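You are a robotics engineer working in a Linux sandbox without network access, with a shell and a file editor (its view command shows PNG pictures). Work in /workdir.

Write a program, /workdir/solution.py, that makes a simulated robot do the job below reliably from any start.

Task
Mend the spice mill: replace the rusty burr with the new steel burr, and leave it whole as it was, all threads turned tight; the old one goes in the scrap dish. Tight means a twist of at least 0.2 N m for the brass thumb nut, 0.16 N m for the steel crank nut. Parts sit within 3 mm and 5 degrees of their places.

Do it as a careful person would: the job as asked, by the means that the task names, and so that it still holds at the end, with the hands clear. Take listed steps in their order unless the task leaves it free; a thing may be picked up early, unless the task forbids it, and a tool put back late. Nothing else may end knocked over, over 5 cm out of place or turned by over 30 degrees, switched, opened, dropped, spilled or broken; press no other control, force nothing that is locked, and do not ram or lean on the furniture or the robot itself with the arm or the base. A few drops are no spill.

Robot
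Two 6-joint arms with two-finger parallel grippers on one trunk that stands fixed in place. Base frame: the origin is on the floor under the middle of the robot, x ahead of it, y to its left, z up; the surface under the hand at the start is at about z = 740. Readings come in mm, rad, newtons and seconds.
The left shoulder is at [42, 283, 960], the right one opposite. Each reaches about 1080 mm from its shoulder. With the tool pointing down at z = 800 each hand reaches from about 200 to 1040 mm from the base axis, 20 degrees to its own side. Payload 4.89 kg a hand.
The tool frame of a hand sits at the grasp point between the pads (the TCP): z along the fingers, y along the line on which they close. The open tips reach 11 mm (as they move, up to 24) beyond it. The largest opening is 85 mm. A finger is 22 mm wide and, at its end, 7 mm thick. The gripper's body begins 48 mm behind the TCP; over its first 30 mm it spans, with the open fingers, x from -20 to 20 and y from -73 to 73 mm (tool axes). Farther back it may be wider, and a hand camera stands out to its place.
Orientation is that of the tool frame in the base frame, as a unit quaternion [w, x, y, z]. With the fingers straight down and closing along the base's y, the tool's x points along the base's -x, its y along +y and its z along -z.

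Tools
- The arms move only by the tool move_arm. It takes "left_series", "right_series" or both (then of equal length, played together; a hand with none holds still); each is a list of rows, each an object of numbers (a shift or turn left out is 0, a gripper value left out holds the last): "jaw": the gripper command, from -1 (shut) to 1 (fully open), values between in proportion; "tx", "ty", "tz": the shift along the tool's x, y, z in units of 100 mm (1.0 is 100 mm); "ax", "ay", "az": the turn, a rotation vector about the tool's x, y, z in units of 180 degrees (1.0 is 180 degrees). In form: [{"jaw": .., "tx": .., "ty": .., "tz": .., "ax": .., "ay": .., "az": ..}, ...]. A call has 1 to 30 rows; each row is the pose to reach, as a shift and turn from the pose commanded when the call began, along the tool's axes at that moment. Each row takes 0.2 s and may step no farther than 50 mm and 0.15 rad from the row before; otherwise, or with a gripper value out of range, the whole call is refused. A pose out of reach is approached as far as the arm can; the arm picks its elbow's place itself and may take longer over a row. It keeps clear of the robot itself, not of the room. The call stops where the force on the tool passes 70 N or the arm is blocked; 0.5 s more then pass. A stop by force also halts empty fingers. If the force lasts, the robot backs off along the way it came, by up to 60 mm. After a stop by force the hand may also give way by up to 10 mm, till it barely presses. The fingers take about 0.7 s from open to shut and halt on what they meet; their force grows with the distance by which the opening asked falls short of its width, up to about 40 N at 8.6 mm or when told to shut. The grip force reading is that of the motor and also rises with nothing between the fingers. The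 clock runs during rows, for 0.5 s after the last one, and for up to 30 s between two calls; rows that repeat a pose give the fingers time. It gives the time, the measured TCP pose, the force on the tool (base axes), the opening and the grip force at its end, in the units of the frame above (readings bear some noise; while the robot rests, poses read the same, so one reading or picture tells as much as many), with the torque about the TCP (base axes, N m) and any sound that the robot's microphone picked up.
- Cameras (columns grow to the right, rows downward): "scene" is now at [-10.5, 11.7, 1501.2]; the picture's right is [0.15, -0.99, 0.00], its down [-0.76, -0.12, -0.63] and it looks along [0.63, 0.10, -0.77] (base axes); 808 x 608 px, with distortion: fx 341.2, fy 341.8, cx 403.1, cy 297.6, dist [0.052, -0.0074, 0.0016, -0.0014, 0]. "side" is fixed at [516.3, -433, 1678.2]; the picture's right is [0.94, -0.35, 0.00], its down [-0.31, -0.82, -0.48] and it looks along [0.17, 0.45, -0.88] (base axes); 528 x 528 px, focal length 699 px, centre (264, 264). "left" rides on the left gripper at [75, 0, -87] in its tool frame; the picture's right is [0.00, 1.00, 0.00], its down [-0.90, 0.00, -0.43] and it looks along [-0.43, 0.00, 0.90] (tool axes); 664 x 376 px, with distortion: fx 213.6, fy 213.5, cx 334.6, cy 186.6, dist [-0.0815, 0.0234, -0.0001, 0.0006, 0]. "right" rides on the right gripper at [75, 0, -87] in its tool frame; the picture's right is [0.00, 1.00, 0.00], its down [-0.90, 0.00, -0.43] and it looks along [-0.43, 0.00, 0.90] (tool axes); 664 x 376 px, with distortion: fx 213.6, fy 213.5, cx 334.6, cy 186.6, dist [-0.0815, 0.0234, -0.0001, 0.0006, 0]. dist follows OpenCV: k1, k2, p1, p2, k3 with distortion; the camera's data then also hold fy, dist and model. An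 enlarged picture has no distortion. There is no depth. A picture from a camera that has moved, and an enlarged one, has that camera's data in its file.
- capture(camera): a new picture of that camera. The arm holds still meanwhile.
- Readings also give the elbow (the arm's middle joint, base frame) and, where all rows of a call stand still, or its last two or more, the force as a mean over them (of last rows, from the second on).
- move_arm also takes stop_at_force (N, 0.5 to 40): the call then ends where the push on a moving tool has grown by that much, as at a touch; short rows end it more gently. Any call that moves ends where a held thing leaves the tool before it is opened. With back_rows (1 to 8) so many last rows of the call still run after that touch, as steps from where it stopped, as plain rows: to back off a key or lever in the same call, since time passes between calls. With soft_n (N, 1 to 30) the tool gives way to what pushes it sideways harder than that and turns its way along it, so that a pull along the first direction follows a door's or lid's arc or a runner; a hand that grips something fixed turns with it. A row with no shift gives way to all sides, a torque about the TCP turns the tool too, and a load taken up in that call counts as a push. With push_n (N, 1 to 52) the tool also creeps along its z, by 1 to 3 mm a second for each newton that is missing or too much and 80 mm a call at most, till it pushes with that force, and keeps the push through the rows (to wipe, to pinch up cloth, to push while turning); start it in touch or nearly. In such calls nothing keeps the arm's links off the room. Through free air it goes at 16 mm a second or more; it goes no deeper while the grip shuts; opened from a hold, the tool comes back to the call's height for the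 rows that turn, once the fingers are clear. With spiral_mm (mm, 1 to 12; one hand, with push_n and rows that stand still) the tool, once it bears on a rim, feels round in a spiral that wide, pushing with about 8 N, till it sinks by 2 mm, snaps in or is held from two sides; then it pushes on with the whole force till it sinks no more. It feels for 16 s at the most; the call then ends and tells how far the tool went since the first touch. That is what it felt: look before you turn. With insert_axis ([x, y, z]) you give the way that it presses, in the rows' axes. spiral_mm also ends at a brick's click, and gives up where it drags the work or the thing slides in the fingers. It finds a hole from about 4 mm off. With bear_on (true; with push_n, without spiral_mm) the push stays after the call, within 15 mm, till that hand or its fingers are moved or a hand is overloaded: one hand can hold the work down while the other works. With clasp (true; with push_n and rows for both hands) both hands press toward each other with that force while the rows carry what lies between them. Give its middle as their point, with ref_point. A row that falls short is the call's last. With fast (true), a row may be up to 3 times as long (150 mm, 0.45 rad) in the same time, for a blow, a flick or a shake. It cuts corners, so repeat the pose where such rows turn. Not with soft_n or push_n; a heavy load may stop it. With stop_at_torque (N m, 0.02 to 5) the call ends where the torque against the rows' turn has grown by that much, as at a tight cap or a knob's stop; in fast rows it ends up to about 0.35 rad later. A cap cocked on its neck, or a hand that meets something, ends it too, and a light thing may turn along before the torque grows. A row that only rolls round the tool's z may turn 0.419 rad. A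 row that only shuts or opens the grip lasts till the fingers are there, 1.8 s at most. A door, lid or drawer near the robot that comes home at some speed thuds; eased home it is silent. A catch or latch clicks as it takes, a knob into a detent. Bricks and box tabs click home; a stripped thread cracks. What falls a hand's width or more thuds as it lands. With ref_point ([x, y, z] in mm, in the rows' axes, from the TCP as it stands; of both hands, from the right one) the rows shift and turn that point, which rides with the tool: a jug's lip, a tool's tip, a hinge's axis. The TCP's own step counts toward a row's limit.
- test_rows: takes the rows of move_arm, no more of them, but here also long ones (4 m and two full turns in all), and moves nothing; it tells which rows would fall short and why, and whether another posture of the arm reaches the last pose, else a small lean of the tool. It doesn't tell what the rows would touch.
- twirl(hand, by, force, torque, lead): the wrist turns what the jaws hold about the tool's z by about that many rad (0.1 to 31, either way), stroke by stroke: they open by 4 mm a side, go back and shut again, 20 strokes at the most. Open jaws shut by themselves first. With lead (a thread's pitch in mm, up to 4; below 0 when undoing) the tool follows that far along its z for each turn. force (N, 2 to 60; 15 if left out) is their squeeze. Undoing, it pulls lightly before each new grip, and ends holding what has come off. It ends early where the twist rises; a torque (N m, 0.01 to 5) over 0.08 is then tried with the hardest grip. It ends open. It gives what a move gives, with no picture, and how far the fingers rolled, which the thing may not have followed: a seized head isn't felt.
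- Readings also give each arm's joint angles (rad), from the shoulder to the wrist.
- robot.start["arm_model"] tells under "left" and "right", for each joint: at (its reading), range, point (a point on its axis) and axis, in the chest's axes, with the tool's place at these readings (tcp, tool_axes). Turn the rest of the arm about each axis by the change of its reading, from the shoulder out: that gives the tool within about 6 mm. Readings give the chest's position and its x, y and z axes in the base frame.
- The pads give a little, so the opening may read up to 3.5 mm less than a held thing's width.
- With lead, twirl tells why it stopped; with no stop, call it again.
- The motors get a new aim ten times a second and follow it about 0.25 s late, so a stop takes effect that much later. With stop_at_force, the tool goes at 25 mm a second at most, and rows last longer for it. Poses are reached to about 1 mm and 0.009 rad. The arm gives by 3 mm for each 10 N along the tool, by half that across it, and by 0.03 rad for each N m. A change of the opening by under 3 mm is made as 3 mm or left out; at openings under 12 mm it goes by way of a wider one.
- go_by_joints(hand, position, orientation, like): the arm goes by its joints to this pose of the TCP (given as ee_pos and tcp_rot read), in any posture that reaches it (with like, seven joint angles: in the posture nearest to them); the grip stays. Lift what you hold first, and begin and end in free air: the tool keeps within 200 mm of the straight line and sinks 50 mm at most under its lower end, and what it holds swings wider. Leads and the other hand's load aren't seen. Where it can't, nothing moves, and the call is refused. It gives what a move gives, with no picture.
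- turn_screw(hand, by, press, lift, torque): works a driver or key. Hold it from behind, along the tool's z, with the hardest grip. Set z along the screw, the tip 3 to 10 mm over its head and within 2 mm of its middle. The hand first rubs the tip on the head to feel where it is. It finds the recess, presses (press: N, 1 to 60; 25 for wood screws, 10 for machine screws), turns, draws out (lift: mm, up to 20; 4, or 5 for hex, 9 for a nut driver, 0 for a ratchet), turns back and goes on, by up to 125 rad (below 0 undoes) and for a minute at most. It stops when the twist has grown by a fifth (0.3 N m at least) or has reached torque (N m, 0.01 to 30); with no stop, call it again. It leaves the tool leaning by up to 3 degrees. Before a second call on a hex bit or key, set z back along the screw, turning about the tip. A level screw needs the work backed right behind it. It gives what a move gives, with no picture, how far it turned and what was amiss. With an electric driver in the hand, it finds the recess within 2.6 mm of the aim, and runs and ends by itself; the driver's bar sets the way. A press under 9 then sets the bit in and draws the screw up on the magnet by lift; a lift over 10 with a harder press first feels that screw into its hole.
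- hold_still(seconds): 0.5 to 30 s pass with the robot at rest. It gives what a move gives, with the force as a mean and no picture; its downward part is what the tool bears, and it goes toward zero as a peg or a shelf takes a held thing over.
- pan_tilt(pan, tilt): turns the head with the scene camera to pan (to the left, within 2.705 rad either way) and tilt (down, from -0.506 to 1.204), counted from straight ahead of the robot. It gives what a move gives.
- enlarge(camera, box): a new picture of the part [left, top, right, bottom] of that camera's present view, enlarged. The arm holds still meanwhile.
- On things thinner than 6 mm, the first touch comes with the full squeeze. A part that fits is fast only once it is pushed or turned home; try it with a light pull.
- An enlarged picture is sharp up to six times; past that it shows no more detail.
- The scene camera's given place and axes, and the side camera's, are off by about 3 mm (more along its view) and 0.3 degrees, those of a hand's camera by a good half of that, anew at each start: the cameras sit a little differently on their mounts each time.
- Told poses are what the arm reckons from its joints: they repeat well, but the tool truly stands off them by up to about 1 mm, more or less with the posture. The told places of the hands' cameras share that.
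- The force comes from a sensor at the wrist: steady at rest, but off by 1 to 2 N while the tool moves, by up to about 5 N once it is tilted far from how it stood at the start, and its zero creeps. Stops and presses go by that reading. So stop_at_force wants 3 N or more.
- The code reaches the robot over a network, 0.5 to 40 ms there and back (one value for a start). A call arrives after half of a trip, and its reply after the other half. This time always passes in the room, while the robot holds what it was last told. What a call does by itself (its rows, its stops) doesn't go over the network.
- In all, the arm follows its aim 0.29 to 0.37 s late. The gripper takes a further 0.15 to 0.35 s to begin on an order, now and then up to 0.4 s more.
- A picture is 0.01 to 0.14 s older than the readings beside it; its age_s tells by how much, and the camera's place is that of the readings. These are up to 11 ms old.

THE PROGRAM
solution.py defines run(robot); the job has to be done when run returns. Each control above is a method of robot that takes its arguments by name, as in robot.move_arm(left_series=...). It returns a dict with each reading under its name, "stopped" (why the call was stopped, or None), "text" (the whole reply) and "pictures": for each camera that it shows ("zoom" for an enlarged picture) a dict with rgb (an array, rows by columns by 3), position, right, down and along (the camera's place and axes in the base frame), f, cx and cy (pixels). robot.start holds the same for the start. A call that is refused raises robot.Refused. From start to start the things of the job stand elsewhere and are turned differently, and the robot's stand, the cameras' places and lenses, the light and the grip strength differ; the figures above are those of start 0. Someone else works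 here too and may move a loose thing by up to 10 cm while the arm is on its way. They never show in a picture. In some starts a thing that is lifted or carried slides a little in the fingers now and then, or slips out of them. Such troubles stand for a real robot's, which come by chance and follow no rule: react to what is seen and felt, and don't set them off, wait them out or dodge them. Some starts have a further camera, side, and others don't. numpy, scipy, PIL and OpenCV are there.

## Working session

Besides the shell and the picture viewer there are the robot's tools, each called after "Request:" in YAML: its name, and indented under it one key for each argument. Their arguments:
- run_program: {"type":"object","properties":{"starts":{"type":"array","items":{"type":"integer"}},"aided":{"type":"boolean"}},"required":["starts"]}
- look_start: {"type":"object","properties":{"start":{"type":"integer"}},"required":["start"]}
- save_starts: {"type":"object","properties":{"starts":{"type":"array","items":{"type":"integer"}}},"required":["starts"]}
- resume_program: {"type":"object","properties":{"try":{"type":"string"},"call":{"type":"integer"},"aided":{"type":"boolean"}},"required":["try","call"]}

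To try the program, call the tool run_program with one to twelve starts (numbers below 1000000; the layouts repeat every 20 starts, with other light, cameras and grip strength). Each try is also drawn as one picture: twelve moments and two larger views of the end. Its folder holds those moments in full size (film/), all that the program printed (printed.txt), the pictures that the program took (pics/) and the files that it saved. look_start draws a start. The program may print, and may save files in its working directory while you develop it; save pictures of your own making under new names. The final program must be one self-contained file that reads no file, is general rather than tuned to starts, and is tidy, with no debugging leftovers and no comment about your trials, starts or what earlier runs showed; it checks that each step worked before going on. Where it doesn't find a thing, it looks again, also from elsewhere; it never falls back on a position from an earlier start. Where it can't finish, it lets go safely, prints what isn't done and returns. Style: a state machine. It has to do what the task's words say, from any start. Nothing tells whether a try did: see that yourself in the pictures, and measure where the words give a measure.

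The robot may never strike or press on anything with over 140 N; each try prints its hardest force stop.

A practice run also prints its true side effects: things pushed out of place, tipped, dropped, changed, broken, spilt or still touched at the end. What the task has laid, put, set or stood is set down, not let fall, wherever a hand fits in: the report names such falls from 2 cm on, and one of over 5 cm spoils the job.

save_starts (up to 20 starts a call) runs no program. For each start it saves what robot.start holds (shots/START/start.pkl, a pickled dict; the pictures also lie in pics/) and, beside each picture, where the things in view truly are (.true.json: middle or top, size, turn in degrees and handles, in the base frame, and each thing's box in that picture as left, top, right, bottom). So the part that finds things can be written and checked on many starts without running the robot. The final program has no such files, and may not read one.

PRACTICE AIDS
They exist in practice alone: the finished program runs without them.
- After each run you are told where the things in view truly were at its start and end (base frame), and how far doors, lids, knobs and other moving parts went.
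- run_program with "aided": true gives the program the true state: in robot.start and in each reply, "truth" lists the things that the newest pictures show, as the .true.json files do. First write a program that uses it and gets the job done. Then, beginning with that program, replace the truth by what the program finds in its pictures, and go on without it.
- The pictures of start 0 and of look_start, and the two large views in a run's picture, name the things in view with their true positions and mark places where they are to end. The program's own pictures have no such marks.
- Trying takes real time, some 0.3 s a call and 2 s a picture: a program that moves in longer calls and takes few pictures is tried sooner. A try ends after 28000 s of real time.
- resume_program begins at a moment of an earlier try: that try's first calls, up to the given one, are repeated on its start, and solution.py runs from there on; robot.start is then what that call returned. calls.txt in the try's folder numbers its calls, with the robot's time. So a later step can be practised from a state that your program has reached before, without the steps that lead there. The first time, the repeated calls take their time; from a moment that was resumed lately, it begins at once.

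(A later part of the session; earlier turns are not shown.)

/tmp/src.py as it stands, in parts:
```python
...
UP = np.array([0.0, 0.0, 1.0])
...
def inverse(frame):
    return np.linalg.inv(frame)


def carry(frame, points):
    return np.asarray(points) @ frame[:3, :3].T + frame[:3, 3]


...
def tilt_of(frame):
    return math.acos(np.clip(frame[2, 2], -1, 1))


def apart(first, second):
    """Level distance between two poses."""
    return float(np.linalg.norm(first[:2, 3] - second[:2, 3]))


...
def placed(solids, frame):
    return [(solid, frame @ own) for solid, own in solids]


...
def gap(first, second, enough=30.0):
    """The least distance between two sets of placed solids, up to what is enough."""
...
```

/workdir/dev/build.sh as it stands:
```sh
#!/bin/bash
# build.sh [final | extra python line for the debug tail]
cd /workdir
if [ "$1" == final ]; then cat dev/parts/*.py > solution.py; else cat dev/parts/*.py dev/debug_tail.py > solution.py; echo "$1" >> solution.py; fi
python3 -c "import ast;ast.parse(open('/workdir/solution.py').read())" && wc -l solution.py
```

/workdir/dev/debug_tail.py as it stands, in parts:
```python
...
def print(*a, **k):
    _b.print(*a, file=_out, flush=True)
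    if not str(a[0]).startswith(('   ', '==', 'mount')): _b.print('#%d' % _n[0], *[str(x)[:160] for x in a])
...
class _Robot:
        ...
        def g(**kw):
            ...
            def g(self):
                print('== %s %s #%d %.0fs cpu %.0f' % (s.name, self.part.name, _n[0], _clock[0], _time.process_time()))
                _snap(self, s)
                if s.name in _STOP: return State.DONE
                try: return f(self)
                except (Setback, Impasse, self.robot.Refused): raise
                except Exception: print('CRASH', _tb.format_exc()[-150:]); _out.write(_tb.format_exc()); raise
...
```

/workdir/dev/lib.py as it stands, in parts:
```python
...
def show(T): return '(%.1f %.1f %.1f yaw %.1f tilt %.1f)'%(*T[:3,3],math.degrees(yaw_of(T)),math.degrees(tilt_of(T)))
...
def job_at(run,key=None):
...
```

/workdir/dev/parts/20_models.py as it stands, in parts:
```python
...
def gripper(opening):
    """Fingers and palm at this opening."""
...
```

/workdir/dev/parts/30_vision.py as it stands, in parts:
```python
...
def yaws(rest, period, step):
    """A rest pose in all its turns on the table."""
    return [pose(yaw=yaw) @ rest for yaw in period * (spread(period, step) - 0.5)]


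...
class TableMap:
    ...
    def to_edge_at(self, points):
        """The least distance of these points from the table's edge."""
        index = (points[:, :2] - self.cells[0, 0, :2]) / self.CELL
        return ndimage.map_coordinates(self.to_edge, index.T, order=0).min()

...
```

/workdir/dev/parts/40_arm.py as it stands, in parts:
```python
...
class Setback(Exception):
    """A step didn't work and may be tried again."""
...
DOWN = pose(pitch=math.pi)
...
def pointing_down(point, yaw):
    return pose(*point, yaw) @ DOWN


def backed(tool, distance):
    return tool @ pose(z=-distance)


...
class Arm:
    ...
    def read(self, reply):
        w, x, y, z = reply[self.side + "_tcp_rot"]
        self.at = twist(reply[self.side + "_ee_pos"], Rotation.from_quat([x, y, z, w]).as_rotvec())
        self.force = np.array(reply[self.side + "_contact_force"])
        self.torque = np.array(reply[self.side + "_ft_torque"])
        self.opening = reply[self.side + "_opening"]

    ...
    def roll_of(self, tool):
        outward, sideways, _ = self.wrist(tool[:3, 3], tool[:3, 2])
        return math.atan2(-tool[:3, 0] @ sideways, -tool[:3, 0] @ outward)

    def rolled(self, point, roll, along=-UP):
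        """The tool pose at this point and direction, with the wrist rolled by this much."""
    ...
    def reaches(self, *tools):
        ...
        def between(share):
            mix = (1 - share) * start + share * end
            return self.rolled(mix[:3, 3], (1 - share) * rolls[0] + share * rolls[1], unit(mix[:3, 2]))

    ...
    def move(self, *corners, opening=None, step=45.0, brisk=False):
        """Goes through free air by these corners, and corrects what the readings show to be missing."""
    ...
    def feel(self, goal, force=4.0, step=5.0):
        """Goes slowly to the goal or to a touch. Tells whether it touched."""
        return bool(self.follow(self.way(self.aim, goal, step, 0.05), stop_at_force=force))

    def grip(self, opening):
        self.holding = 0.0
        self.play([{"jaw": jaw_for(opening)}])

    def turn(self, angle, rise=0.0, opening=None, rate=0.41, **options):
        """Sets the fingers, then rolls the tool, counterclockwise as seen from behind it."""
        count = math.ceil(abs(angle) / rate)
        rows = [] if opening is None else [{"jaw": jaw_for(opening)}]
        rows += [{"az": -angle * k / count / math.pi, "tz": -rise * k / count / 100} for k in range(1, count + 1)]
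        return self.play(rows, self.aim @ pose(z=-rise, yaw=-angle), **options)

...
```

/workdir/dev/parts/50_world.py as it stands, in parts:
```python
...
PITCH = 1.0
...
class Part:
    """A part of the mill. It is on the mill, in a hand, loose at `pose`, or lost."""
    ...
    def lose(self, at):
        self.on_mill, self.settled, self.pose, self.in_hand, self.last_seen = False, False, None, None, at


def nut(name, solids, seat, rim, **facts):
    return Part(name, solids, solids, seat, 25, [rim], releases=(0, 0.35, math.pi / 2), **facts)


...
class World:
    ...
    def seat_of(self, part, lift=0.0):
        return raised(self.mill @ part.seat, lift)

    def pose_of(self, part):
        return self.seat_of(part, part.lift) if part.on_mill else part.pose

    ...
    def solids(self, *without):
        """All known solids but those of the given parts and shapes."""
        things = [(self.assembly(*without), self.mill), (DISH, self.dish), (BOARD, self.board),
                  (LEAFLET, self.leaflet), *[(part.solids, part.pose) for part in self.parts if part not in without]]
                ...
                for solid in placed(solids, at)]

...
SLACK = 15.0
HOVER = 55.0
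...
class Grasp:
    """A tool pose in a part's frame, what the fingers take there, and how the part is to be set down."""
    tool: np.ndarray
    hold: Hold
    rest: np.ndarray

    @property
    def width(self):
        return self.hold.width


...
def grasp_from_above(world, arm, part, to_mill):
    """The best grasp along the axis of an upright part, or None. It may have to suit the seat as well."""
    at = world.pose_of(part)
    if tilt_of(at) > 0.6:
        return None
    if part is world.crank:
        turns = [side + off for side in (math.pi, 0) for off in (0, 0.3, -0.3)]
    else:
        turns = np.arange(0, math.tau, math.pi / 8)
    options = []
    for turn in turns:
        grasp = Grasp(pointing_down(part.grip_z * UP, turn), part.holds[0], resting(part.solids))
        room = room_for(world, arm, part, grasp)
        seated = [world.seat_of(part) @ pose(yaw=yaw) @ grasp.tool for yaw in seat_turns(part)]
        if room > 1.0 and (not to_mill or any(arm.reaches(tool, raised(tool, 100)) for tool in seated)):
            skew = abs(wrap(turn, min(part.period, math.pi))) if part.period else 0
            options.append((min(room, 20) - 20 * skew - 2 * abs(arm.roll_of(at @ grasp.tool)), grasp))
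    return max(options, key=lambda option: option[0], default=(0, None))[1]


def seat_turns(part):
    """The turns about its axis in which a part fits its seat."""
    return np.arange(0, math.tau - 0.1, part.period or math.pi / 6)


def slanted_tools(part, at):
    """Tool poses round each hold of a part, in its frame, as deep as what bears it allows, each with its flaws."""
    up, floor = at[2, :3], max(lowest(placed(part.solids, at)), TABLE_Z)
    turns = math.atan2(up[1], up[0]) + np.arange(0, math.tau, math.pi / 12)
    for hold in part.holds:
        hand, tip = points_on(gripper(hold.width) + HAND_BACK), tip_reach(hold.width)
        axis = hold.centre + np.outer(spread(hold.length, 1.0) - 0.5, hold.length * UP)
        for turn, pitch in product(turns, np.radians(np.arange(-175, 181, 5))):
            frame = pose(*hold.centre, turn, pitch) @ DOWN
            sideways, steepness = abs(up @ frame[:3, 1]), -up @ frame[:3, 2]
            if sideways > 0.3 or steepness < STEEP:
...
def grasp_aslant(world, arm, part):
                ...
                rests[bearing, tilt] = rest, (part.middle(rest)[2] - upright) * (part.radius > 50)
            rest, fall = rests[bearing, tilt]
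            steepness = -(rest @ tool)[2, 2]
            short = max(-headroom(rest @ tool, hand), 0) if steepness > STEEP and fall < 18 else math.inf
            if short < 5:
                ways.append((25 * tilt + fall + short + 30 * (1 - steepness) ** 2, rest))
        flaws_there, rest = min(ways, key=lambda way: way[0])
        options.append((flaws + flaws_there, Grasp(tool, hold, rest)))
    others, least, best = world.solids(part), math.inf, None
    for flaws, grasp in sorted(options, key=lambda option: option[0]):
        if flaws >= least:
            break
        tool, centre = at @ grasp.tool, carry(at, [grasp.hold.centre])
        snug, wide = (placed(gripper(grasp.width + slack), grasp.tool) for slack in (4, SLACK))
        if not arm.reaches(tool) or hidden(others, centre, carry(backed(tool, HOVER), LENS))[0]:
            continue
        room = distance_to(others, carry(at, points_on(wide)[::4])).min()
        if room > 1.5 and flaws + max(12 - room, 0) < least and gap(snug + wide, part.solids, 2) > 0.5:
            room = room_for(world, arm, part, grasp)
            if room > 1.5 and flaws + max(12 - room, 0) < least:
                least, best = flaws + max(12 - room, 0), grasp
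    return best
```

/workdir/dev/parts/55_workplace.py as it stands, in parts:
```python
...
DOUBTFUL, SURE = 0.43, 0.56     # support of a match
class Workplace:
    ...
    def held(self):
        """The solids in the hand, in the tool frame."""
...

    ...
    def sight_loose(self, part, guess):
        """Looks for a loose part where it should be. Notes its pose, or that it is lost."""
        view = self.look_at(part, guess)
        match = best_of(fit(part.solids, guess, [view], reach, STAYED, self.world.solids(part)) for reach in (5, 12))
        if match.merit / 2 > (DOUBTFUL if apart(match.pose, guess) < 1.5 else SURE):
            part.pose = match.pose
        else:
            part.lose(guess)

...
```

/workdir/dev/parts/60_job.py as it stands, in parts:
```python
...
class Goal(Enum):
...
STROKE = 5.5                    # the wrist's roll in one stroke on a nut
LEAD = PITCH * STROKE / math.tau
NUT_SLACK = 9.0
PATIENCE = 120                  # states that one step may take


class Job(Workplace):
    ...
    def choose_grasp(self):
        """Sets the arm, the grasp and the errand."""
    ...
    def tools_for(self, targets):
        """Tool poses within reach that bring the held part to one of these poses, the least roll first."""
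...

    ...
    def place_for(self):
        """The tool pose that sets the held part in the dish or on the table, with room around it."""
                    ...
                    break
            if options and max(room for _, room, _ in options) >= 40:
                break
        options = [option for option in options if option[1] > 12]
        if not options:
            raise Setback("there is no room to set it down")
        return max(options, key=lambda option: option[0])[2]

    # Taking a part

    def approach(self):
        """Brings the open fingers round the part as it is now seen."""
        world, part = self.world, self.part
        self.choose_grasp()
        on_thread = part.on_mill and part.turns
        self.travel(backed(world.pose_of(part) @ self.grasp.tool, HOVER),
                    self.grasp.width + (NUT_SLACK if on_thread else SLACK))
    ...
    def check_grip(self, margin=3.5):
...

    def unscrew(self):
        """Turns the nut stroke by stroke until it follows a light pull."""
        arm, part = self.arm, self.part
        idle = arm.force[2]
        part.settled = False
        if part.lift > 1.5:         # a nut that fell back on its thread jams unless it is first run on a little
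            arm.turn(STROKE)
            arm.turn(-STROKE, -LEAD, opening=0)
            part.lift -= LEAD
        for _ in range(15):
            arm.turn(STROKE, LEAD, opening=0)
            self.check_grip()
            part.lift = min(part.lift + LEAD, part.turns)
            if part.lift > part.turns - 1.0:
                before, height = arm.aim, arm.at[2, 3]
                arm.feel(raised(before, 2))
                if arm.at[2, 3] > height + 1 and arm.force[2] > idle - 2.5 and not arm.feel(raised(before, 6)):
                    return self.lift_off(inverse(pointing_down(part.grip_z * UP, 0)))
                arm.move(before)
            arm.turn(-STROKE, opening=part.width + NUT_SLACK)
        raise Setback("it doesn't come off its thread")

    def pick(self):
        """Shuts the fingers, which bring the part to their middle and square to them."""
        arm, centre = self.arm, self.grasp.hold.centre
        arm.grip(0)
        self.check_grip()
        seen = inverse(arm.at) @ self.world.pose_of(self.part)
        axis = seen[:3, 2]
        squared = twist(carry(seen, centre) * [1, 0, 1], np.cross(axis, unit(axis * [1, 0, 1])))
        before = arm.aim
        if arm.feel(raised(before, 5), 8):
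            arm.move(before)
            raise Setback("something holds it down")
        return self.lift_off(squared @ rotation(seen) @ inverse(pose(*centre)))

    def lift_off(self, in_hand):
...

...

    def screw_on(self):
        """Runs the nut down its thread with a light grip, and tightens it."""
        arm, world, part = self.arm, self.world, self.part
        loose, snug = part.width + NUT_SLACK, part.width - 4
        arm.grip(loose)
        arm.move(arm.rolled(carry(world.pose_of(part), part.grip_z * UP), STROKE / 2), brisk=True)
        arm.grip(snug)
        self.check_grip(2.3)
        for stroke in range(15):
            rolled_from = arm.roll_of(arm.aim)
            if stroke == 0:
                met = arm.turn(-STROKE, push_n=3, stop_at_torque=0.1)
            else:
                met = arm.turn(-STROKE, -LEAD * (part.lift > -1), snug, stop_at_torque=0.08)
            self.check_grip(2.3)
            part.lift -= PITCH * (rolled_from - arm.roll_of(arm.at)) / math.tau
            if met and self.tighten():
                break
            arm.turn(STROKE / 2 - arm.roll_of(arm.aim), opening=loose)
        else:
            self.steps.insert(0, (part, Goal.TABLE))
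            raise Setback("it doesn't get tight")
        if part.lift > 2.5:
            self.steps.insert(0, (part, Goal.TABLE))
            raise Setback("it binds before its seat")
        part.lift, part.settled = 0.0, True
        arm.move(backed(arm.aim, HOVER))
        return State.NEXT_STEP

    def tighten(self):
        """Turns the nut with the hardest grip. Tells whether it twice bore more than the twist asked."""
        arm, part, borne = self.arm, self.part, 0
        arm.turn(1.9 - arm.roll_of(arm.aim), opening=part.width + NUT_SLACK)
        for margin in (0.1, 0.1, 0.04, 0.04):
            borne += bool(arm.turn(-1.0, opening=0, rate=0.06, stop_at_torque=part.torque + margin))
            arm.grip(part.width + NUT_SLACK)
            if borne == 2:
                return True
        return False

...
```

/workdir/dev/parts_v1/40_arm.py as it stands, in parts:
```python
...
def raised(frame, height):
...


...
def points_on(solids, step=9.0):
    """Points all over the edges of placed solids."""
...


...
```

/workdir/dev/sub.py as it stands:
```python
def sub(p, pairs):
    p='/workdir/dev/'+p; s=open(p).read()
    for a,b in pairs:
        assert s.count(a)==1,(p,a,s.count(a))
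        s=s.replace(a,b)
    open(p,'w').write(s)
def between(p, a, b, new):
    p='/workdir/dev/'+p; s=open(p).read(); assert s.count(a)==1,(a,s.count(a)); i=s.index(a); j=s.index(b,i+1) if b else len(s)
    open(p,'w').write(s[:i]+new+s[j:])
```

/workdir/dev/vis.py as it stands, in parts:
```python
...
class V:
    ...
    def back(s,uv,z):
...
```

```bash
cd /workdir && cat > /tmp/e1.py <<'EOF'
exec(open('/workdir/dev/sub.py').read())
sub('parts/50_world.py', [
("return Part(name, solids, solids, seat, 25, [rim]", "return Part(name, solids, solids, seat, 26.5, [rim]"),
('''    rest: np.ndarray

    @property''', '''    rest: np.ndarray
    sequel: np.ndarray = None   # the tool pose that is to stand the part up afterwards

    @property'''),
('''    others, least, best = world.solids(part), math.inf, None
    for flaws, grasp in sorted(options, key=lambda option: option[0]):
''', '''    options.sort(key=lambda option: option[0])
    others, least, best = world.solids(part), math.inf, None
    for flaws, grasp in options:
'''),
('''                least, best = flaws + max(12 - room, 0), grasp
    return best''', '''                least, best = flaws + max(12 - room, 0), grasp
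    if best is not None and best.rest is as_it_lies:
        best.sequel = next((grasp.tool for _, grasp in options if grasp.rest is not as_it_lies
                            and gap(placed(gripper(grasp.width + 4), grasp.tool), part.solids, 2) > 0.5), None)
    return best'''),
])
sub('parts/55_workplace.py', [("apart(match.pose, guess) < 1.5 else SURE", "apart(match.pose, guess) < 2.5 else SURE")])
between('parts/60_job.py', '''        options = []
        for rank, place in enumerate''', '''    # Taking a part''', '''        options = []
        for rank, place in enumerate(islice(places, 30)):
            for k, tool in enumerate(self.tools_for([place @ rest for rest in yaws(self.grasp.rest, math.tau, 0.4)])):
                body = self.body(tool, self.grasp.width + SLACK)
                ends = points_on(placed(self.held(), tool))
                room = min(gap(body, obstacles, AMPLE), world.table.to_edge_at(ends) - 20)
                if room > 12:
                    room = min(room, self.room_for_sequel(tool @ self.part.in_hand, obstacles))
                    options.append((room - k - 2 * rank, room, tool))
                if room >= AMPLE:
                    break
            if any(room >= AMPLE for _, room, _ in options):
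                break
        if not options:
            raise Setback("there is no room to set it down")
        return max(options, key=lambda option: option[0])[2]

    def room_for_sequel(self, at, obstacles):
        """How much room the hand would have to stand the part up from this pose, if that is still to be done."""
        if self.grasp.sequel is None:
            return math.inf
        tools = [backed(at @ self.grasp.sequel, back) for back in (0, HOVER)]
        room = min(gap(self.arm.body(tool, self.grasp.width + SLACK), obstacles, AMPLE) for tool in tools)
        return room if room > 12 and self.arm.reaches(*tools) else -math.inf

''')
sub('parts/60_job.py', [("NUT_SLACK = 9.0\n", "NUT_SLACK = 9.0\nAMPLE = 40.0                    # room round a hand that sets something down\n"),
("else -math.inf\n\n    # Taking", "else -100.0\n\n    # Taking")])
between('parts/60_job.py', '''    def unscrew(self):''', '''    def pick(self):''', '''    def wind_to(self, roll):
        """Opens the fingers round a nut on its thread and rolls the wrist, level with the nut."""
        arm, part = self.arm, self.part
        height = self.world.seat_of(part, max(part.lift, 0))[2, 3] + part.grip_z
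        arm.turn(roll - arm.roll_of(arm.aim), height - arm.aim[2, 3], part.width + NUT_SLACK)

    def unscrew(self):
        """Turns the nut stroke by stroke until it follows a light pull."""
        arm, part = self.arm, self.part
        idle = arm.force[2]
        part.settled = False
        for _ in range(16):
            jammed = arm.turn(STROKE, LEAD, opening=0, **({"stop_at_torque": 0.1} if part.lift > 1.5 else {}))
            self.check_grip()
            if jammed:              # a nut that fell back on its thread's end has to be run on a little first
                self.wind_to(STROKE / 2)
                arm.turn(-STROKE, -LEAD, opening=0, stop_at_torque=0.1)
            part.lift = min(part.lift + (-LEAD if jammed else LEAD), part.turns)
            if not jammed and part.lift > part.turns - 1.0 and self.follows_pull(idle):
                return self.lift_off(inverse(pointing_down(part.grip_z * UP, 0)))
            self.wind_to(-STROKE / 2)
        raise Setback("it doesn't come off its thread")

    def follows_pull(self, idle):
        """Whether the held nut rises with the hand without holding it back."""
        arm = self.arm
        before, height = arm.aim, arm.at[2, 3]
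        for pull in (2, 6):
            arm.feel(raised(before, pull))
            if arm.at[2, 3] < height + 0.45 * pull or arm.force[2] < idle - 2.5:
                arm.move(before)
                return False
        return True

''')
between('parts/60_job.py', '''    def screw_on(self):''', '''        else:
            self.steps.insert(0, (part, Goal.TABLE))''', '''    def screw_on(self):
        """Runs the nut down its thread with a light grip, and tightens it."""
        arm, world, part = self.arm, self.world, self.part
        snug = part.width - 4
        arm.grip(part.width + NUT_SLACK)
        arm.move(arm.rolled(carry(world.pose_of(part), part.grip_z * UP), STROKE / 2), brisk=True)
        arm.grip(snug)
        self.check_grip(2.3)
        for stroke in range(15):
            rolled_from = arm.roll_of(arm.aim)
            if stroke == 0:
                met = arm.turn(-STROKE, push_n=3, stop_at_torque=0.1)
            else:
                met = arm.turn(-STROKE, -np.clip(part.lift, 0, LEAD), snug, stop_at_torque=0.08)
            self.check_grip(2.3)
            part.lift -= PITCH * (rolled_from - arm.roll_of(arm.at)) / math.tau
            if met and self.tighten():
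                break
            self.wind_to(STROKE / 2)
''')
sub('parts/60_job.py', [("        arm.turn(1.9 - arm.roll_of(arm.aim), opening=part.width + NUT_SLACK)\n", "        self.wind_to(1.9)\n")])
sub('parts/40_arm.py', [('''        rows += [{"az": -angle * k / count / math.pi, "tz": -rise * k / count / 100} for k in range(1, count + 1)]
''', '''        rows += [{"az": float(-angle * share / math.pi), "tz": float(-rise * share / 100)}
                 for share in np.arange(1, count + 1) / count]
'''), ("count = math.ceil(abs(angle) / rate)\n", "count = max(math.ceil(abs(angle) / rate), 1)\n")])
EOF
python3 /tmp/e1.py && dev/build.sh && cat > /tmp/t.py <<'EOF'
exec(open('/workdir/dev/lib.py').read())
job=job_at('029_start35',(184,'APPROACH')); w=job.world
part=job.part; print(part.name, show(part.pose), show(w.leaflet))
for it in range(3):
    job.use=lambda arm: setattr(job,'arm',arm)
    t=time.time(); job.choose_grasp(); g=job.grasp
    print('grasp', show(w.pose_of(part)@g.tool@DOWN), 'rest tilt', math.degrees(tilt_of(g.rest)), 'sequel', g.sequel is not None, time.time()-t)
    job.arm.aim=w.pose_of(part)@g.tool; part.lose(None); part.in_hand=inverse(g.tool)
    t=time.time(); tool=job.place_for(); at=tool@part.in_hand; print('place', show(at), at[:3,2], show(tool@DOWN), time.time()-t)
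    part.in_hand=None; part.pose=at
    if tilt_of(at)<0.3: break
EOF
python3 /tmp/t.py
```

```text
2187 solution.py
steel burr (719.8 296.1 757.9 yaw -78.1 tilt 97.3) (873.8 -49.3 740.0 yaw -100.2 tilt 0.0)
grasp (766.5 303.8 767.6 yaw 9.4 tilt 17.7) rest tilt 97.26545319058863 sequel True 0.5008687973022461
place (765.5 230.3 758.3 yaw -34.9 tilt 97.3) [ 0.6   0.79 -0.13] (794.3 267.9 767.9 yaw 52.6 tilt 17.7) 1.6392807960510254
grasp (797.9 272.7 767.2 yaw -127.4 tilt 37.3) rest tilt 0.0 sequel False 0.3463413715362549
place (744.9 180.1 740.0 yaw 146.2 tilt 0.0) [0. 0. 1.] (748.8 195.1 791.8 yaw 75.1 tilt 60.0) 0.23928451538085938
```

```bash
cd /workdir && dev/build.sh "_RESUME=('029_start35',184,'APPROACH')"
```

```text
2187 solution.py
```

Request:
resume_program:
  try: "029_start35"
  call: 184

```text
start 35: the program ran to its end; ended at 972 s after 208 calls; force stops 0; side effects: none; picture: runs/031_start35/film.png
truly, at the start (base frame, mm): wooden spice mill middle [506.0, 4.0, 836.0], turned -103.0 degrees; steel burr middle [758.0, 301.0, 753.0], turned -78.0 degrees; copper hopper middle [506.0, 4.0, 873.0], turned -58.0 degrees; mill crank middle [473.0, -17.0, 925.0], turned -148.0 degrees; brass thumb nut middle [462.0, 73.0, 853.0], turned -103.0 degrees; brass thumb nut middle [550.0, -65.0, 853.0], turned -103.0 degrees; steel crank nut middle [506.0, 4.0, 927.0], turned -103.0 degrees; rusty burr middle [506.0, 4.0, 880.0], turned -148.0 degrees; spice scrap top [672.0, -141.0, 744.0], turned -85.0 degrees; spice mill drawer middle [483.0, 10.0, 774.0], slid to 0.0 (shut 0.0, open 70.0); scrap dish middle [672.0, -141.0, 752.0], turned -85.0 degrees; spare part board middle [649.0, 295.0, 750.0], turned -85.0 degrees
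truly, at the end (base frame, mm): wooden spice mill middle [509.0, 9.0, 836.0], turned -100.0 degrees; steel burr middle [509.0, 9.0, 880.0], turned -55.0 degrees; copper hopper middle [509.0, 8.0, 873.0], turned -54.0 degrees; mill crank middle [477.0, -14.0, 925.0], turned -145.0 degrees; brass thumb nut middle [461.0, 76.0, 853.0], turned -178.0 degrees; brass thumb nut middle [556.0, -58.0, 853.0], turned 159.0 degrees; steel crank nut middle [509.0, 9.0, 927.0], turned -138.0 degrees; rusty burr middle [672.0, -142.0, 782.0], turned 41.0 degrees; spice scrap top [672.0, -141.0, 744.0], turned -85.0 degrees
truly, parts that move: spice mill drawer slides from 0 (shut) to 70 (open) mm: 0 at the start, 0 to 0 on the way, 0 at the end
#392 The mill is mended.
#392 END real 304s sim 972s
```

```bash
cd /workdir && dev/build.sh
```

```text
2187 solution.py
```

Request:
run_program:
  starts: [39,40,41,42,43,44,45,46,47,48,49,50]

```text
start 39: the program ran to its end; ended at 849 s after 331 calls; force stops 0; side effects: none; picture: runs/032_start39/film.png
truly, at the start (base frame, mm): wooden spice mill middle [433.0, 130.0, 836.0], turned -84.0 degrees; steel burr middle [563.0, 321.0, 778.0], turned -13.0 degrees; copper hopper middle [433.0, 130.0, 873.0], turned -39.0 degrees; mill crank middle [408.0, 99.0, 925.0], turned -129.0 degrees; brass thumb nut middle [370.0, 182.0, 853.0], turned -84.0 degrees; brass thumb nut middle [497.0, 78.0, 853.0], turned -84.0 degrees; steel crank nut middle [433.0, 130.0, 927.0], turned -84.0 degrees; rusty burr middle [433.0, 130.0, 880.0], turned -129.0 degrees; spice scrap top [546.0, -43.0, 744.0], turned -96.0 degrees; spare part board middle [533.0, 440.0, 750.0], turned -67.0 degrees; striped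 t-shirt middle [624.0, 726.0, 771.0], its own corners (two of the hem, then the upper outer ends) [[658.0, 698.0, 742.0], [600.0, 709.0, 741.0], [538.0, 694.0, 741.0], [672.0, 763.0, 741.0]], the middle of its top edge [560.0, 745.0, 759.0], 20% lying open; scrap dish middle [546.0, -43.0, 752.0], turned -96.0 degrees
truly, at the end (base frame, mm): wooden spice mill middle [433.0, 127.0, 836.0], turned -85.0 degrees; steel burr middle [433.0, 127.0, 880.0], turned -131.0 degrees; copper hopper middle [434.0, 127.0, 873.0], turned -40.0 degrees; mill crank middle [408.0, 97.0, 925.0], turned -131.0 degrees; brass thumb nut middle [370.0, 180.0, 853.0], turned -125.0 degrees; brass thumb nut middle [496.0, 74.0, 853.0], turned 159.0 degrees; steel crank nut middle [433.0, 127.0, 927.0], turned -139.0 degrees; rusty burr middle [547.0, -44.0, 782.0], turned -38.0 degrees; spice scrap top [546.0, -43.0, 744.0], turned -96.0 degrees; striped t-shirt middle [624.0, 726.0, 771.0], its own corners (two of the hem, then the upper outer ends) [[658.0, 698.0, 742.0], [600.0, 709.0, 741.0], [538.0, 694.0, 741.0], [672.0, 763.0, 741.0]], the middle of its top edge [560.0, 745.0, 759.0], 20% lying open; spare part board middle [533.0, 440.0, 750.0], turned -67.0 degrees
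truly, parts that move: spice mill drawer slides from 0 (shut) to 70 (open) mm: 0 at the start, 0 to 0 on the way, 0 at the end
#331 The mill is mended.
#331 END real 1172s sim 849s

start 40: the program ran to its end; ended at 872 s after 335 calls; force stops 0; side effects: none; picture: runs/032_start40/film.png
truly, at the start (base frame, mm): wooden spice mill middle [527.0, 77.0, 836.0], turned -109.0 degrees; steel burr middle [571.0, 326.0, 778.0], turned -26.0 degrees; copper hopper middle [527.0, 77.0, 873.0], turned -64.0 degrees; mill crank middle [492.0, 61.0, 925.0], turned -154.0 degrees; brass thumb nut middle [491.0, 151.0, 853.0], turned -109.0 degrees; brass thumb nut middle [562.0, 3.0, 853.0], turned -109.0 degrees; steel crank nut middle [527.0, 77.0, 927.0], turned -109.0 degrees; rusty burr middle [527.0, 77.0, 880.0], turned -154.0 degrees; spice scrap top [657.0, -152.0, 744.0], turned -90.0 degrees; scrap dish middle [657.0, -152.0, 752.0], turned -90.0 degrees; spice mill drawer middle [504.0, 85.0, 774.0], slid to 0.0 (shut 0.0, open 70.0)
truly, at the end (base frame, mm): wooden spice mill middle [529.0, 77.0, 836.0], turned -111.0 degrees; steel burr middle [529.0, 77.0, 880.0], turned 114.0 degrees; copper hopper middle [529.0, 76.0, 873.0], turned -66.0 degrees; mill crank middle [493.0, 61.0, 925.0], turned -156.0 degrees; brass thumb nut middle [495.0, 151.0, 853.0], turned 153.0 degrees; brass thumb nut middle [562.0, 2.0, 853.0], turned -106.0 degrees; steel crank nut middle [529.0, 77.0, 927.0], turned 174.0 degrees; rusty burr middle [657.0, -154.0, 782.0], turned 35.0 degrees; spice scrap top [657.0, -152.0, 744.0], turned -90.0 degrees
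truly, parts that move: spice mill drawer slides from 0 (shut) to 70 (open) mm: 0 at the start, 0 to 0 on the way, 0 at the end
#335 The mill is mended.
#335 END real 1256s sim 872s

start 41: the program ran to its end; ended at 984 s after 401 calls; force stops 0; side effects: none; picture: runs/032_start41/film.png
truly, at the start (base frame, mm): wooden spice mill middle [551.0, 7.0, 836.0], turned -146.0 degrees; steel burr middle [755.0, 264.0, 778.0], turned 161.0 degrees; copper hopper middle [551.0, 7.0, 873.0], turned -101.0 degrees; mill crank middle [512.0, 14.0, 925.0], turned 169.0 degrees; brass thumb nut middle [566.0, 87.0, 853.0], turned -146.0 degrees; brass thumb nut middle [536.0, -74.0, 853.0], turned -146.0 degrees; steel crank nut middle [551.0, 7.0, 927.0], turned -146.0 degrees; rusty burr middle [551.0, 7.0, 880.0], turned 169.0 degrees; spice scrap top [715.0, -249.0, 744.0], turned -78.0 degrees; spice mill drawer middle [537.0, 27.0, 774.0], slid to 0.0 (shut 0.0, open 70.0); scrap dish middle [715.0, -249.0, 752.0], turned -78.0 degrees; spare part board middle [677.0, 257.0, 750.0], turned -91.0 degrees
truly, at the end (base frame, mm): wooden spice mill middle [550.0, 9.0, 836.0], turned -146.0 degrees; steel burr middle [551.0, 9.0, 880.0], turned -13.0 degrees; copper hopper middle [550.0, 9.0, 873.0], turned -101.0 degrees; mill crank middle [513.0, 18.0, 925.0], turned 167.0 degrees; brass thumb nut middle [565.0, 89.0, 853.0], turned 122.0 degrees; brass thumb nut middle [535.0, -72.0, 853.0], turned 132.0 degrees; steel crank nut middle [550.0, 9.0, 927.0], turned 172.0 degrees; rusty burr middle [714.0, -252.0, 782.0], turned -21.0 degrees; spice scrap top [715.0, -249.0, 744.0], turned -78.0 degrees
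truly, parts that move: spice mill drawer slides from 0 (shut) to 70 (open) mm: 0 at the start, 0 to 0 on the way, 0 at the end
#260 brass thumb nut: the fingers shut to 0 mm, not on the part
#401 The mill is mended.
#401 END real 1296s sim 984s

start 42: the program ran to its end; ended at 828 s after 333 calls; force stops 0; side effects: none; picture: runs/032_start42/film.png
truly, at the start (base frame, mm): wooden spice mill middle [382.0, 7.0, 836.0], turned -103.0 degrees; steel burr middle [548.0, 340.0, 786.0], turned -117.0 degrees; copper hopper middle [382.0, 7.0, 873.0], turned -58.0 degrees; mill crank middle [349.0, -14.0, 925.0], turned -148.0 degrees; brass thumb nut middle [339.0, 76.0, 853.0], turned -103.0 degrees; brass thumb nut middle [426.0, -63.0, 853.0], turned -103.0 degrees; steel crank nut middle [382.0, 7.0, 927.0], turned -103.0 degrees; rusty burr middle [382.0, 7.0, 880.0], turned -148.0 degrees; spice scrap top [574.0, -188.0, 744.0], turned -90.0 degrees; spare part board middle [534.0, 289.0, 750.0], turned -101.0 degrees; spice mill leaflet middle [772.0, 54.0, 873.0], turned -91.0 degrees; spice mill drawer middle [359.0, 12.0, 774.0], slid to 0.0 (shut 0.0, open 70.0); scrap dish middle [574.0, -188.0, 752.0], turned -90.0 degrees
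truly, at the end (base frame, mm): wooden spice mill middle [384.0, 8.0, 836.0], turned -102.0 degrees; steel burr middle [384.0, 8.0, 880.0], turned 33.0 degrees; copper hopper middle [383.0, 8.0, 873.0], turned -56.0 degrees; mill crank middle [351.0, -13.0, 925.0], turned -147.0 degrees; brass thumb nut middle [339.0, 77.0, 853.0], turned -141.0 degrees; brass thumb nut middle [428.0, -61.0, 853.0], turned -137.0 degrees; steel crank nut middle [384.0, 8.0, 927.0], turned -151.0 degrees; rusty burr middle [571.0, -184.0, 782.0], turned 35.0 degrees; spice scrap top [574.0, -188.0, 744.0], turned -90.0 degrees; striped t-shirt middle [624.0, 626.0, 771.0], its own corners (two of the hem, then the upper outer ends) [[658.0, 598.0, 742.0], [600.0, 609.0, 741.0], [538.0, 594.0, 741.0], [672.0, 663.0, 741.0]], the middle of its top edge [560.0, 645.0, 759.0], 20% lying open
truly, parts that move: spice mill drawer slides from 0 (shut) to 70 (open) mm: 0 at the start, 0 to 0 on the way, 0 at the end
#333 The mill is mended.
#333 END real 1203s sim 828s

start 43: the program ran to its end; ended at 822 s after 332 calls; force stops 0; side effects: none; picture: runs/032_start43/film.png
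truly, at the start (base frame, mm): wooden spice mill middle [620.0, 241.0, 836.0], turned -67.0 degrees; steel burr middle [668.0, 515.0, 786.0], turned 79.0 degrees; copper hopper middle [620.0, 241.0, 873.0], turned -22.0 degrees; mill crank middle [606.0, 205.0, 925.0], turned -112.0 degrees; brass thumb nut middle [544.0, 272.0, 853.0], turned -67.0 degrees; brass thumb nut middle [696.0, 211.0, 853.0], turned -67.0 degrees; steel crank nut middle [620.0, 241.0, 927.0], turned -67.0 degrees; rusty burr middle [620.0, 241.0, 880.0], turned -112.0 degrees; spice scrap top [641.0, 27.0, 744.0], turned -116.0 degrees
truly, at the end (base frame, mm): wooden spice mill middle [620.0, 244.0, 836.0], turned -67.0 degrees; steel burr middle [620.0, 244.0, 880.0], turned -111.0 degrees; copper hopper middle [620.0, 243.0, 873.0], turned -22.0 degrees; mill crank middle [606.0, 208.0, 925.0], turned -111.0 degrees; brass thumb nut middle [543.0, 274.0, 853.0], turned 169.0 degrees; brass thumb nut middle [696.0, 213.0, 853.0], turned -132.0 degrees; steel crank nut middle [620.0, 244.0, 927.0], turned -155.0 degrees; rusty burr middle [640.0, 24.0, 782.0], turned 54.0 degrees; spice scrap top [641.0, 27.0, 744.0], turned -116.0 degrees
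truly, parts that move: spice mill drawer slides from 0 (shut) to 70 (open) mm: 0 at the start, 0 to 0 on the way, 0 at the end
#332 The mill is mended.
#332 END real 1199s sim 822s

start 44: the program ran to its end; ended at 937 s after 364 calls; force stops 0; side effects: none; picture: runs/032_start44/film.png
truly, at the start (base frame, mm): wooden spice mill middle [512.0, 100.0, 836.0], turned -102.0 degrees; steel burr middle [679.0, 407.0, 786.0], turned 111.0 degrees; copper hopper middle [512.0, 100.0, 873.0], turned -57.0 degrees; mill crank middle [479.0, 78.0, 925.0], turned -147.0 degrees; brass thumb nut middle [467.0, 168.0, 853.0], turned -102.0 degrees; brass thumb nut middle [557.0, 31.0, 853.0], turned -102.0 degrees; steel crank nut middle [512.0, 100.0, 927.0], turned -102.0 degrees; rusty burr middle [512.0, 100.0, 880.0], turned -147.0 degrees; spice scrap top [722.0, -65.0, 744.0], turned -61.0 degrees; spare part board middle [710.0, 441.0, 750.0], turned -101.0 degrees; scrap dish middle [722.0, -65.0, 752.0], turned -61.0 degrees
truly, at the end (base frame, mm): wooden spice mill middle [512.0, 99.0, 836.0], turned -102.0 degrees; steel burr middle [513.0, 99.0, 880.0], turned -148.0 degrees; copper hopper middle [513.0, 99.0, 873.0], turned -58.0 degrees; mill crank middle [480.0, 78.0, 925.0], turned -148.0 degrees; brass thumb nut middle [468.0, 168.0, 853.0], turned 114.0 degrees; brass thumb nut middle [557.0, 30.0, 853.0], turned -151.0 degrees; steel crank nut middle [512.0, 99.0, 927.0], turned -174.0 degrees; rusty burr middle [722.0, -62.0, 782.0], turned 40.0 degrees; spice scrap top [722.0, -65.0, 744.0], turned -61.0 degrees
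truly, parts that move: spice mill drawer slides from 0 (shut) to 70 (open) mm: 0 at the start, 0 to 0 on the way, 0 at the end
#364 The mill is mended.
#364 END real 1310s sim 937s

start 45: the program ran to its end; ended at 809 s after 323 calls; force stops 0; side effects: none; picture: runs/032_start45/film.png
truly, at the start (base frame, mm): wooden spice mill middle [531.0, 49.0, 836.0], turned -66.0 degrees; steel burr middle [686.0, 282.0, 782.0], turned -130.0 degrees; copper hopper middle [531.0, 49.0, 873.0], turned -21.0 degrees; mill crank middle [517.0, 13.0, 925.0], turned -111.0 degrees; brass thumb nut middle [454.0, 79.0, 853.0], turned -66.0 degrees; brass thumb nut middle [607.0, 20.0, 853.0], turned -66.0 degrees; steel crank nut middle [531.0, 49.0, 927.0], turned -66.0 degrees; rusty burr middle [531.0, 49.0, 880.0], turned -111.0 degrees; spice scrap top [649.0, -164.0, 744.0], turned -125.0 degrees; spice mill drawer middle [509.0, 40.0, 774.0], slid to 0.0 (shut 0.0, open 70.0)
truly, at the end (base frame, mm): wooden spice mill middle [531.0, 50.0, 836.0], turned -66.0 degrees; steel burr middle [532.0, 50.0, 880.0], turned 160.0 degrees; copper hopper middle [532.0, 50.0, 873.0], turned -21.0 degrees; mill crank middle [518.0, 14.0, 925.0], turned -110.0 degrees; brass thumb nut middle [455.0, 79.0, 853.0], turned -105.0 degrees; brass thumb nut middle [608.0, 21.0, 853.0], turned -106.0 degrees; steel crank nut middle [531.0, 50.0, 927.0], turned 167.0 degrees; rusty burr middle [650.0, -164.0, 782.0], turned -24.0 degrees; spice scrap top [649.0, -164.0, 744.0], turned -125.0 degrees
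truly, parts that move: spice mill drawer slides from 0 (shut) to 70 (open) mm: 0 at the start, 0 to 0 on the way, 0 at the end
#323 The mill is mended.
#323 END real 1191s sim 809s

start 46: the program ran to its end; ended at 920 s after 377 calls; force stops 0; side effects: none; picture: runs/032_start46/film.png
truly, at the start (base frame, mm): wooden spice mill middle [434.0, 55.0, 836.0], turned -124.0 degrees; steel burr middle [707.0, 353.0, 753.0], turned -100.0 degrees; copper hopper middle [434.0, 55.0, 873.0], turned -79.0 degrees; mill crank middle [396.0, 47.0, 925.0], turned -169.0 degrees; brass thumb nut middle [418.0, 135.0, 853.0], turned -124.0 degrees; brass thumb nut middle [450.0, -26.0, 853.0], turned -124.0 degrees; steel crank nut middle [434.0, 55.0, 927.0], turned -124.0 degrees; rusty burr middle [434.0, 55.0, 880.0], turned -169.0 degrees; spice scrap top [600.0, -157.0, 744.0], turned -68.0 degrees; scrap dish middle [600.0, -157.0, 752.0], turned -68.0 degrees; spice mill drawer middle [414.0, 68.0, 774.0], slid to 0.0 (shut 0.0, open 70.0); spare part board middle [599.0, 405.0, 750.0], turned -94.0 degrees
truly, at the end (base frame, mm): wooden spice mill middle [435.0, 57.0, 836.0], turned -125.0 degrees; steel burr middle [436.0, 57.0, 880.0], turned -170.0 degrees; copper hopper middle [435.0, 57.0, 873.0], turned -80.0 degrees; mill crank middle [398.0, 50.0, 925.0], turned -170.0 degrees; brass thumb nut middle [420.0, 137.0, 853.0], turned -134.0 degrees; brass thumb nut middle [450.0, -24.0, 853.0], turned -180.0 degrees; steel crank nut middle [435.0, 57.0, 927.0], turned -177.0 degrees; rusty burr middle [599.0, -157.0, 782.0], turned -11.0 degrees; spice scrap top [600.0, -157.0, 744.0], turned -68.0 degrees; striped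 t-shirt middle [674.0, 676.0, 771.0], its own corners (two of the hem, then the upper outer ends) [[708.0, 648.0, 742.0], [650.0, 659.0, 741.0], [588.0, 644.0, 741.0], [722.0, 713.0, 741.0]], the middle of its top edge [610.0, 695.0, 759.0], 20% lying open
truly, parts that move: spice mill drawer slides from 0 (shut) to 70 (open) mm: 0 at the start, 0 to 0 on the way, 0 at the end
#377 The mill is mended.
#377 END real 1289s sim 920s

start 47: the program ran to its end; ended at 873 s after 345 calls; force stops 0; side effects: none; picture: runs/032_start47/film.png
truly, at the start (base frame, mm): wooden spice mill middle [477.0, 116.0, 836.0], turned -151.0 degrees; steel burr middle [681.0, 408.0, 786.0], turned -46.0 degrees; copper hopper middle [477.0, 116.0, 873.0], turned -106.0 degrees; mill crank middle [440.0, 127.0, 925.0], turned 164.0 degrees; brass thumb nut middle [500.0, 195.0, 853.0], turned -151.0 degrees; brass thumb nut middle [454.0, 38.0, 853.0], turned -151.0 degrees; steel crank nut middle [477.0, 116.0, 927.0], turned -151.0 degrees; rusty burr middle [477.0, 116.0, 880.0], turned 164.0 degrees; spice scrap top [683.0, -99.0, 744.0], turned -86.0 degrees; spare part board middle [640.0, 427.0, 750.0], turned -102.0 degrees; scrap dish middle [683.0, -99.0, 752.0], turned -86.0 degrees; spice mill drawer middle [465.0, 137.0, 774.0], slid to 0.0 (shut 0.0, open 70.0)
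truly, at the end (base frame, mm): wooden spice mill middle [477.0, 115.0, 836.0], turned -152.0 degrees; steel burr middle [477.0, 115.0, 880.0], turned -17.0 degrees; copper hopper middle [478.0, 115.0, 873.0], turned -107.0 degrees; mill crank middle [439.0, 126.0, 925.0], turned 164.0 degrees; brass thumb nut middle [500.0, 194.0, 853.0], turned -175.0 degrees; brass thumb nut middle [454.0, 36.0, 853.0], turned 95.0 degrees; steel crank nut middle [477.0, 115.0, 927.0], turned 127.0 degrees; rusty burr middle [685.0, -97.0, 782.0], turned 61.0 degrees; spice scrap top [683.0, -99.0, 744.0], turned -86.0 degrees
truly, parts that move: spice mill drawer slides from 0 (shut) to 70 (open) mm: 0 at the start, 0 to 0 on the way, 0 at the end
#345 The mill is mended.
#345 END real 1246s sim 873s

start 48: the program ran to its end; ended at 832 s after 328 calls; force stops 0; side effects: none; picture: runs/032_start48/film.png
truly, at the start (base frame, mm): wooden spice mill middle [601.0, 231.0, 836.0], turned -98.0 degrees; steel burr middle [544.0, 519.0, 778.0], turned -140.0 degrees; copper hopper middle [601.0, 231.0, 873.0], turned -53.0 degrees; mill crank middle [570.0, 208.0, 925.0], turned -143.0 degrees; brass thumb nut middle [551.0, 297.0, 853.0], turned -98.0 degrees; brass thumb nut middle [651.0, 166.0, 853.0], turned -98.0 degrees; steel crank nut middle [601.0, 231.0, 927.0], turned -98.0 degrees; rusty burr middle [601.0, 231.0, 880.0], turned -143.0 degrees; spice scrap top [638.0, -32.0, 744.0], turned -99.0 degrees; spare part board middle [602.0, 409.0, 750.0], turned -74.0 degrees; spice mill drawer middle [577.0, 235.0, 774.0], slid to 0.0 (shut 0.0, open 70.0); scrap dish middle [638.0, -32.0, 752.0], turned -99.0 degrees
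truly, at the end (base frame, mm): wooden spice mill middle [600.0, 230.0, 836.0], turned -98.0 degrees; steel burr middle [600.0, 230.0, 880.0], turned 127.0 degrees; copper hopper middle [600.0, 230.0, 873.0], turned -53.0 degrees; mill crank middle [569.0, 207.0, 925.0], turned -143.0 degrees; brass thumb nut middle [550.0, 296.0, 853.0], turned 167.0 degrees; brass thumb nut middle [650.0, 165.0, 853.0], turned 175.0 degrees; steel crank nut middle [600.0, 230.0, 927.0], turned 178.0 degrees; rusty burr middle [638.0, -33.0, 782.0], turned -87.0 degrees; spice scrap top [638.0, -32.0, 744.0], turned -99.0 degrees
truly, parts that move: spice mill drawer slides from 0 (shut) to 70 (open) mm: 0 at the start, 0 to 0 on the way, 0 at the end
#328 The mill is mended.
#328 END real 1193s sim 832s

start 49: the program ran to its end; ended at 832 s after 324 calls; force stops 0; side effects: none; picture: runs/032_start49/film.png
truly, at the start (base frame, mm): wooden spice mill middle [432.0, 5.0, 836.0], turned -116.0 degrees; steel burr middle [608.0, 369.0, 778.0], turned -11.0 degrees; copper hopper middle [432.0, 5.0, 873.0], turned -71.0 degrees; mill crank middle [396.0, -8.0, 925.0], turned -161.0 degrees; brass thumb nut middle [406.0, 83.0, 853.0], turned -116.0 degrees; brass thumb nut middle [459.0, -72.0, 853.0], turned -116.0 degrees; steel crank nut middle [432.0, 5.0, 927.0], turned -116.0 degrees; rusty burr middle [432.0, 5.0, 880.0], turned -161.0 degrees; spice scrap top [558.0, -203.0, 744.0], turned -93.0 degrees; spare part board middle [574.0, 233.0, 750.0], turned -55.0 degrees; spice mill drawer middle [411.0, 16.0, 774.0], slid to 0.0 (shut 0.0, open 70.0); spice mill leaflet middle [799.0, 31.0, 873.0], turned -101.0 degrees
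truly, at the end (base frame, mm): wooden spice mill middle [432.0, 7.0, 836.0], turned -115.0 degrees; steel burr middle [432.0, 7.0, 880.0], turned 110.0 degrees; copper hopper middle [432.0, 6.0, 873.0], turned -70.0 degrees; mill crank middle [395.0, -6.0, 925.0], turned -160.0 degrees; brass thumb nut middle [405.0, 84.0, 853.0], turned 158.0 degrees; brass thumb nut middle [459.0, -71.0, 853.0], turned -141.0 degrees; steel crank nut middle [432.0, 7.0, 927.0], turned 178.0 degrees; rusty burr middle [556.0, -204.0, 782.0], turned 32.0 degrees; spice scrap top [558.0, -203.0, 744.0], turned -93.0 degrees; striped t-shirt middle [624.0, 626.0, 771.0], its own corners (two of the hem, then the upper outer ends) [[658.0, 598.0, 742.0], [600.0, 609.0, 741.0], [538.0, 594.0, 741.0], [672.0, 663.0, 741.0]], the middle of its top edge [560.0, 645.0, 759.0], 20% lying open
truly, parts that move: spice mill drawer slides from 0 (shut) to 70 (open) mm: 0 at the start, 0 to 0 on the way, 0 at the end
#324 The mill is mended.
#324 END real 1198s sim 832s

start 50: the program ran to its end; ended at 1457 s after 581 calls; force stops 0; side effects: none; picture: runs/032_start50/film.png
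truly, at the start (base frame, mm): wooden spice mill middle [626.0, 115.0, 836.0], turned -137.0 degrees; steel burr middle [649.0, 474.0, 786.0], turned 121.0 degrees; copper hopper middle [626.0, 115.0, 873.0], turned -92.0 degrees; mill crank middle [587.0, 117.0, 925.0], turned 178.0 degrees; brass thumb nut middle [629.0, 197.0, 853.0], turned -137.0 degrees; brass thumb nut middle [623.0, 33.0, 853.0], turned -137.0 degrees; steel crank nut middle [626.0, 115.0, 927.0], turned -137.0 degrees; rusty burr middle [626.0, 115.0, 880.0], turned 178.0 degrees; spice scrap top [673.0, -90.0, 744.0], turned -99.0 degrees; scrap dish middle [673.0, -90.0, 752.0], turned -99.0 degrees; spare part board middle [618.0, 442.0, 750.0], turned -68.0 degrees; spice mill drawer middle [610.0, 133.0, 774.0], slid to 0.0 (shut 0.0, open 70.0)
truly, at the end (base frame, mm): wooden spice mill middle [625.0, 115.0, 836.0], turned -137.0 degrees; steel burr middle [626.0, 116.0, 880.0], turned 178.0 degrees; copper hopper middle [625.0, 115.0, 873.0], turned -93.0 degrees; mill crank middle [587.0, 117.0, 924.0], turned 178.0 degrees; brass thumb nut middle [629.0, 197.0, 853.0], turned 168.0 degrees; brass thumb nut middle [622.0, 33.0, 853.0], turned 131.0 degrees; steel crank nut middle [610.0, 222.0, 754.0], turned -65.0 degrees; rusty burr middle [672.0, -94.0, 782.0], turned 80.0 degrees; spice scrap top [673.0, -90.0, 744.0], turned -99.0 degrees
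truly, parts that move: spice mill drawer slides from 0 (shut) to 70 (open) mm: 0 at the start, 0 to 0 on the way, 0 at the end
#47 steel crank nut: it slipped out of the fingers
#130 brass thumb nut: it slipped out of the fingers
#249 brass thumb nut: it slipped out of the fingers
#332 steel crank nut: no hand has room to grasp it
#517 crank: it slipped out of the fingers
#552 steel crank nut: no hand has room to grasp it
#561 steel crank nut: no hand has room to grasp it
#570 steel crank nut: no hand has room to grasp it
#581 Stopped: no hand has room to grasp it
#581 Not done: steel crank nut fitted to the mill
#581 END real 1671s sim 1457s
```

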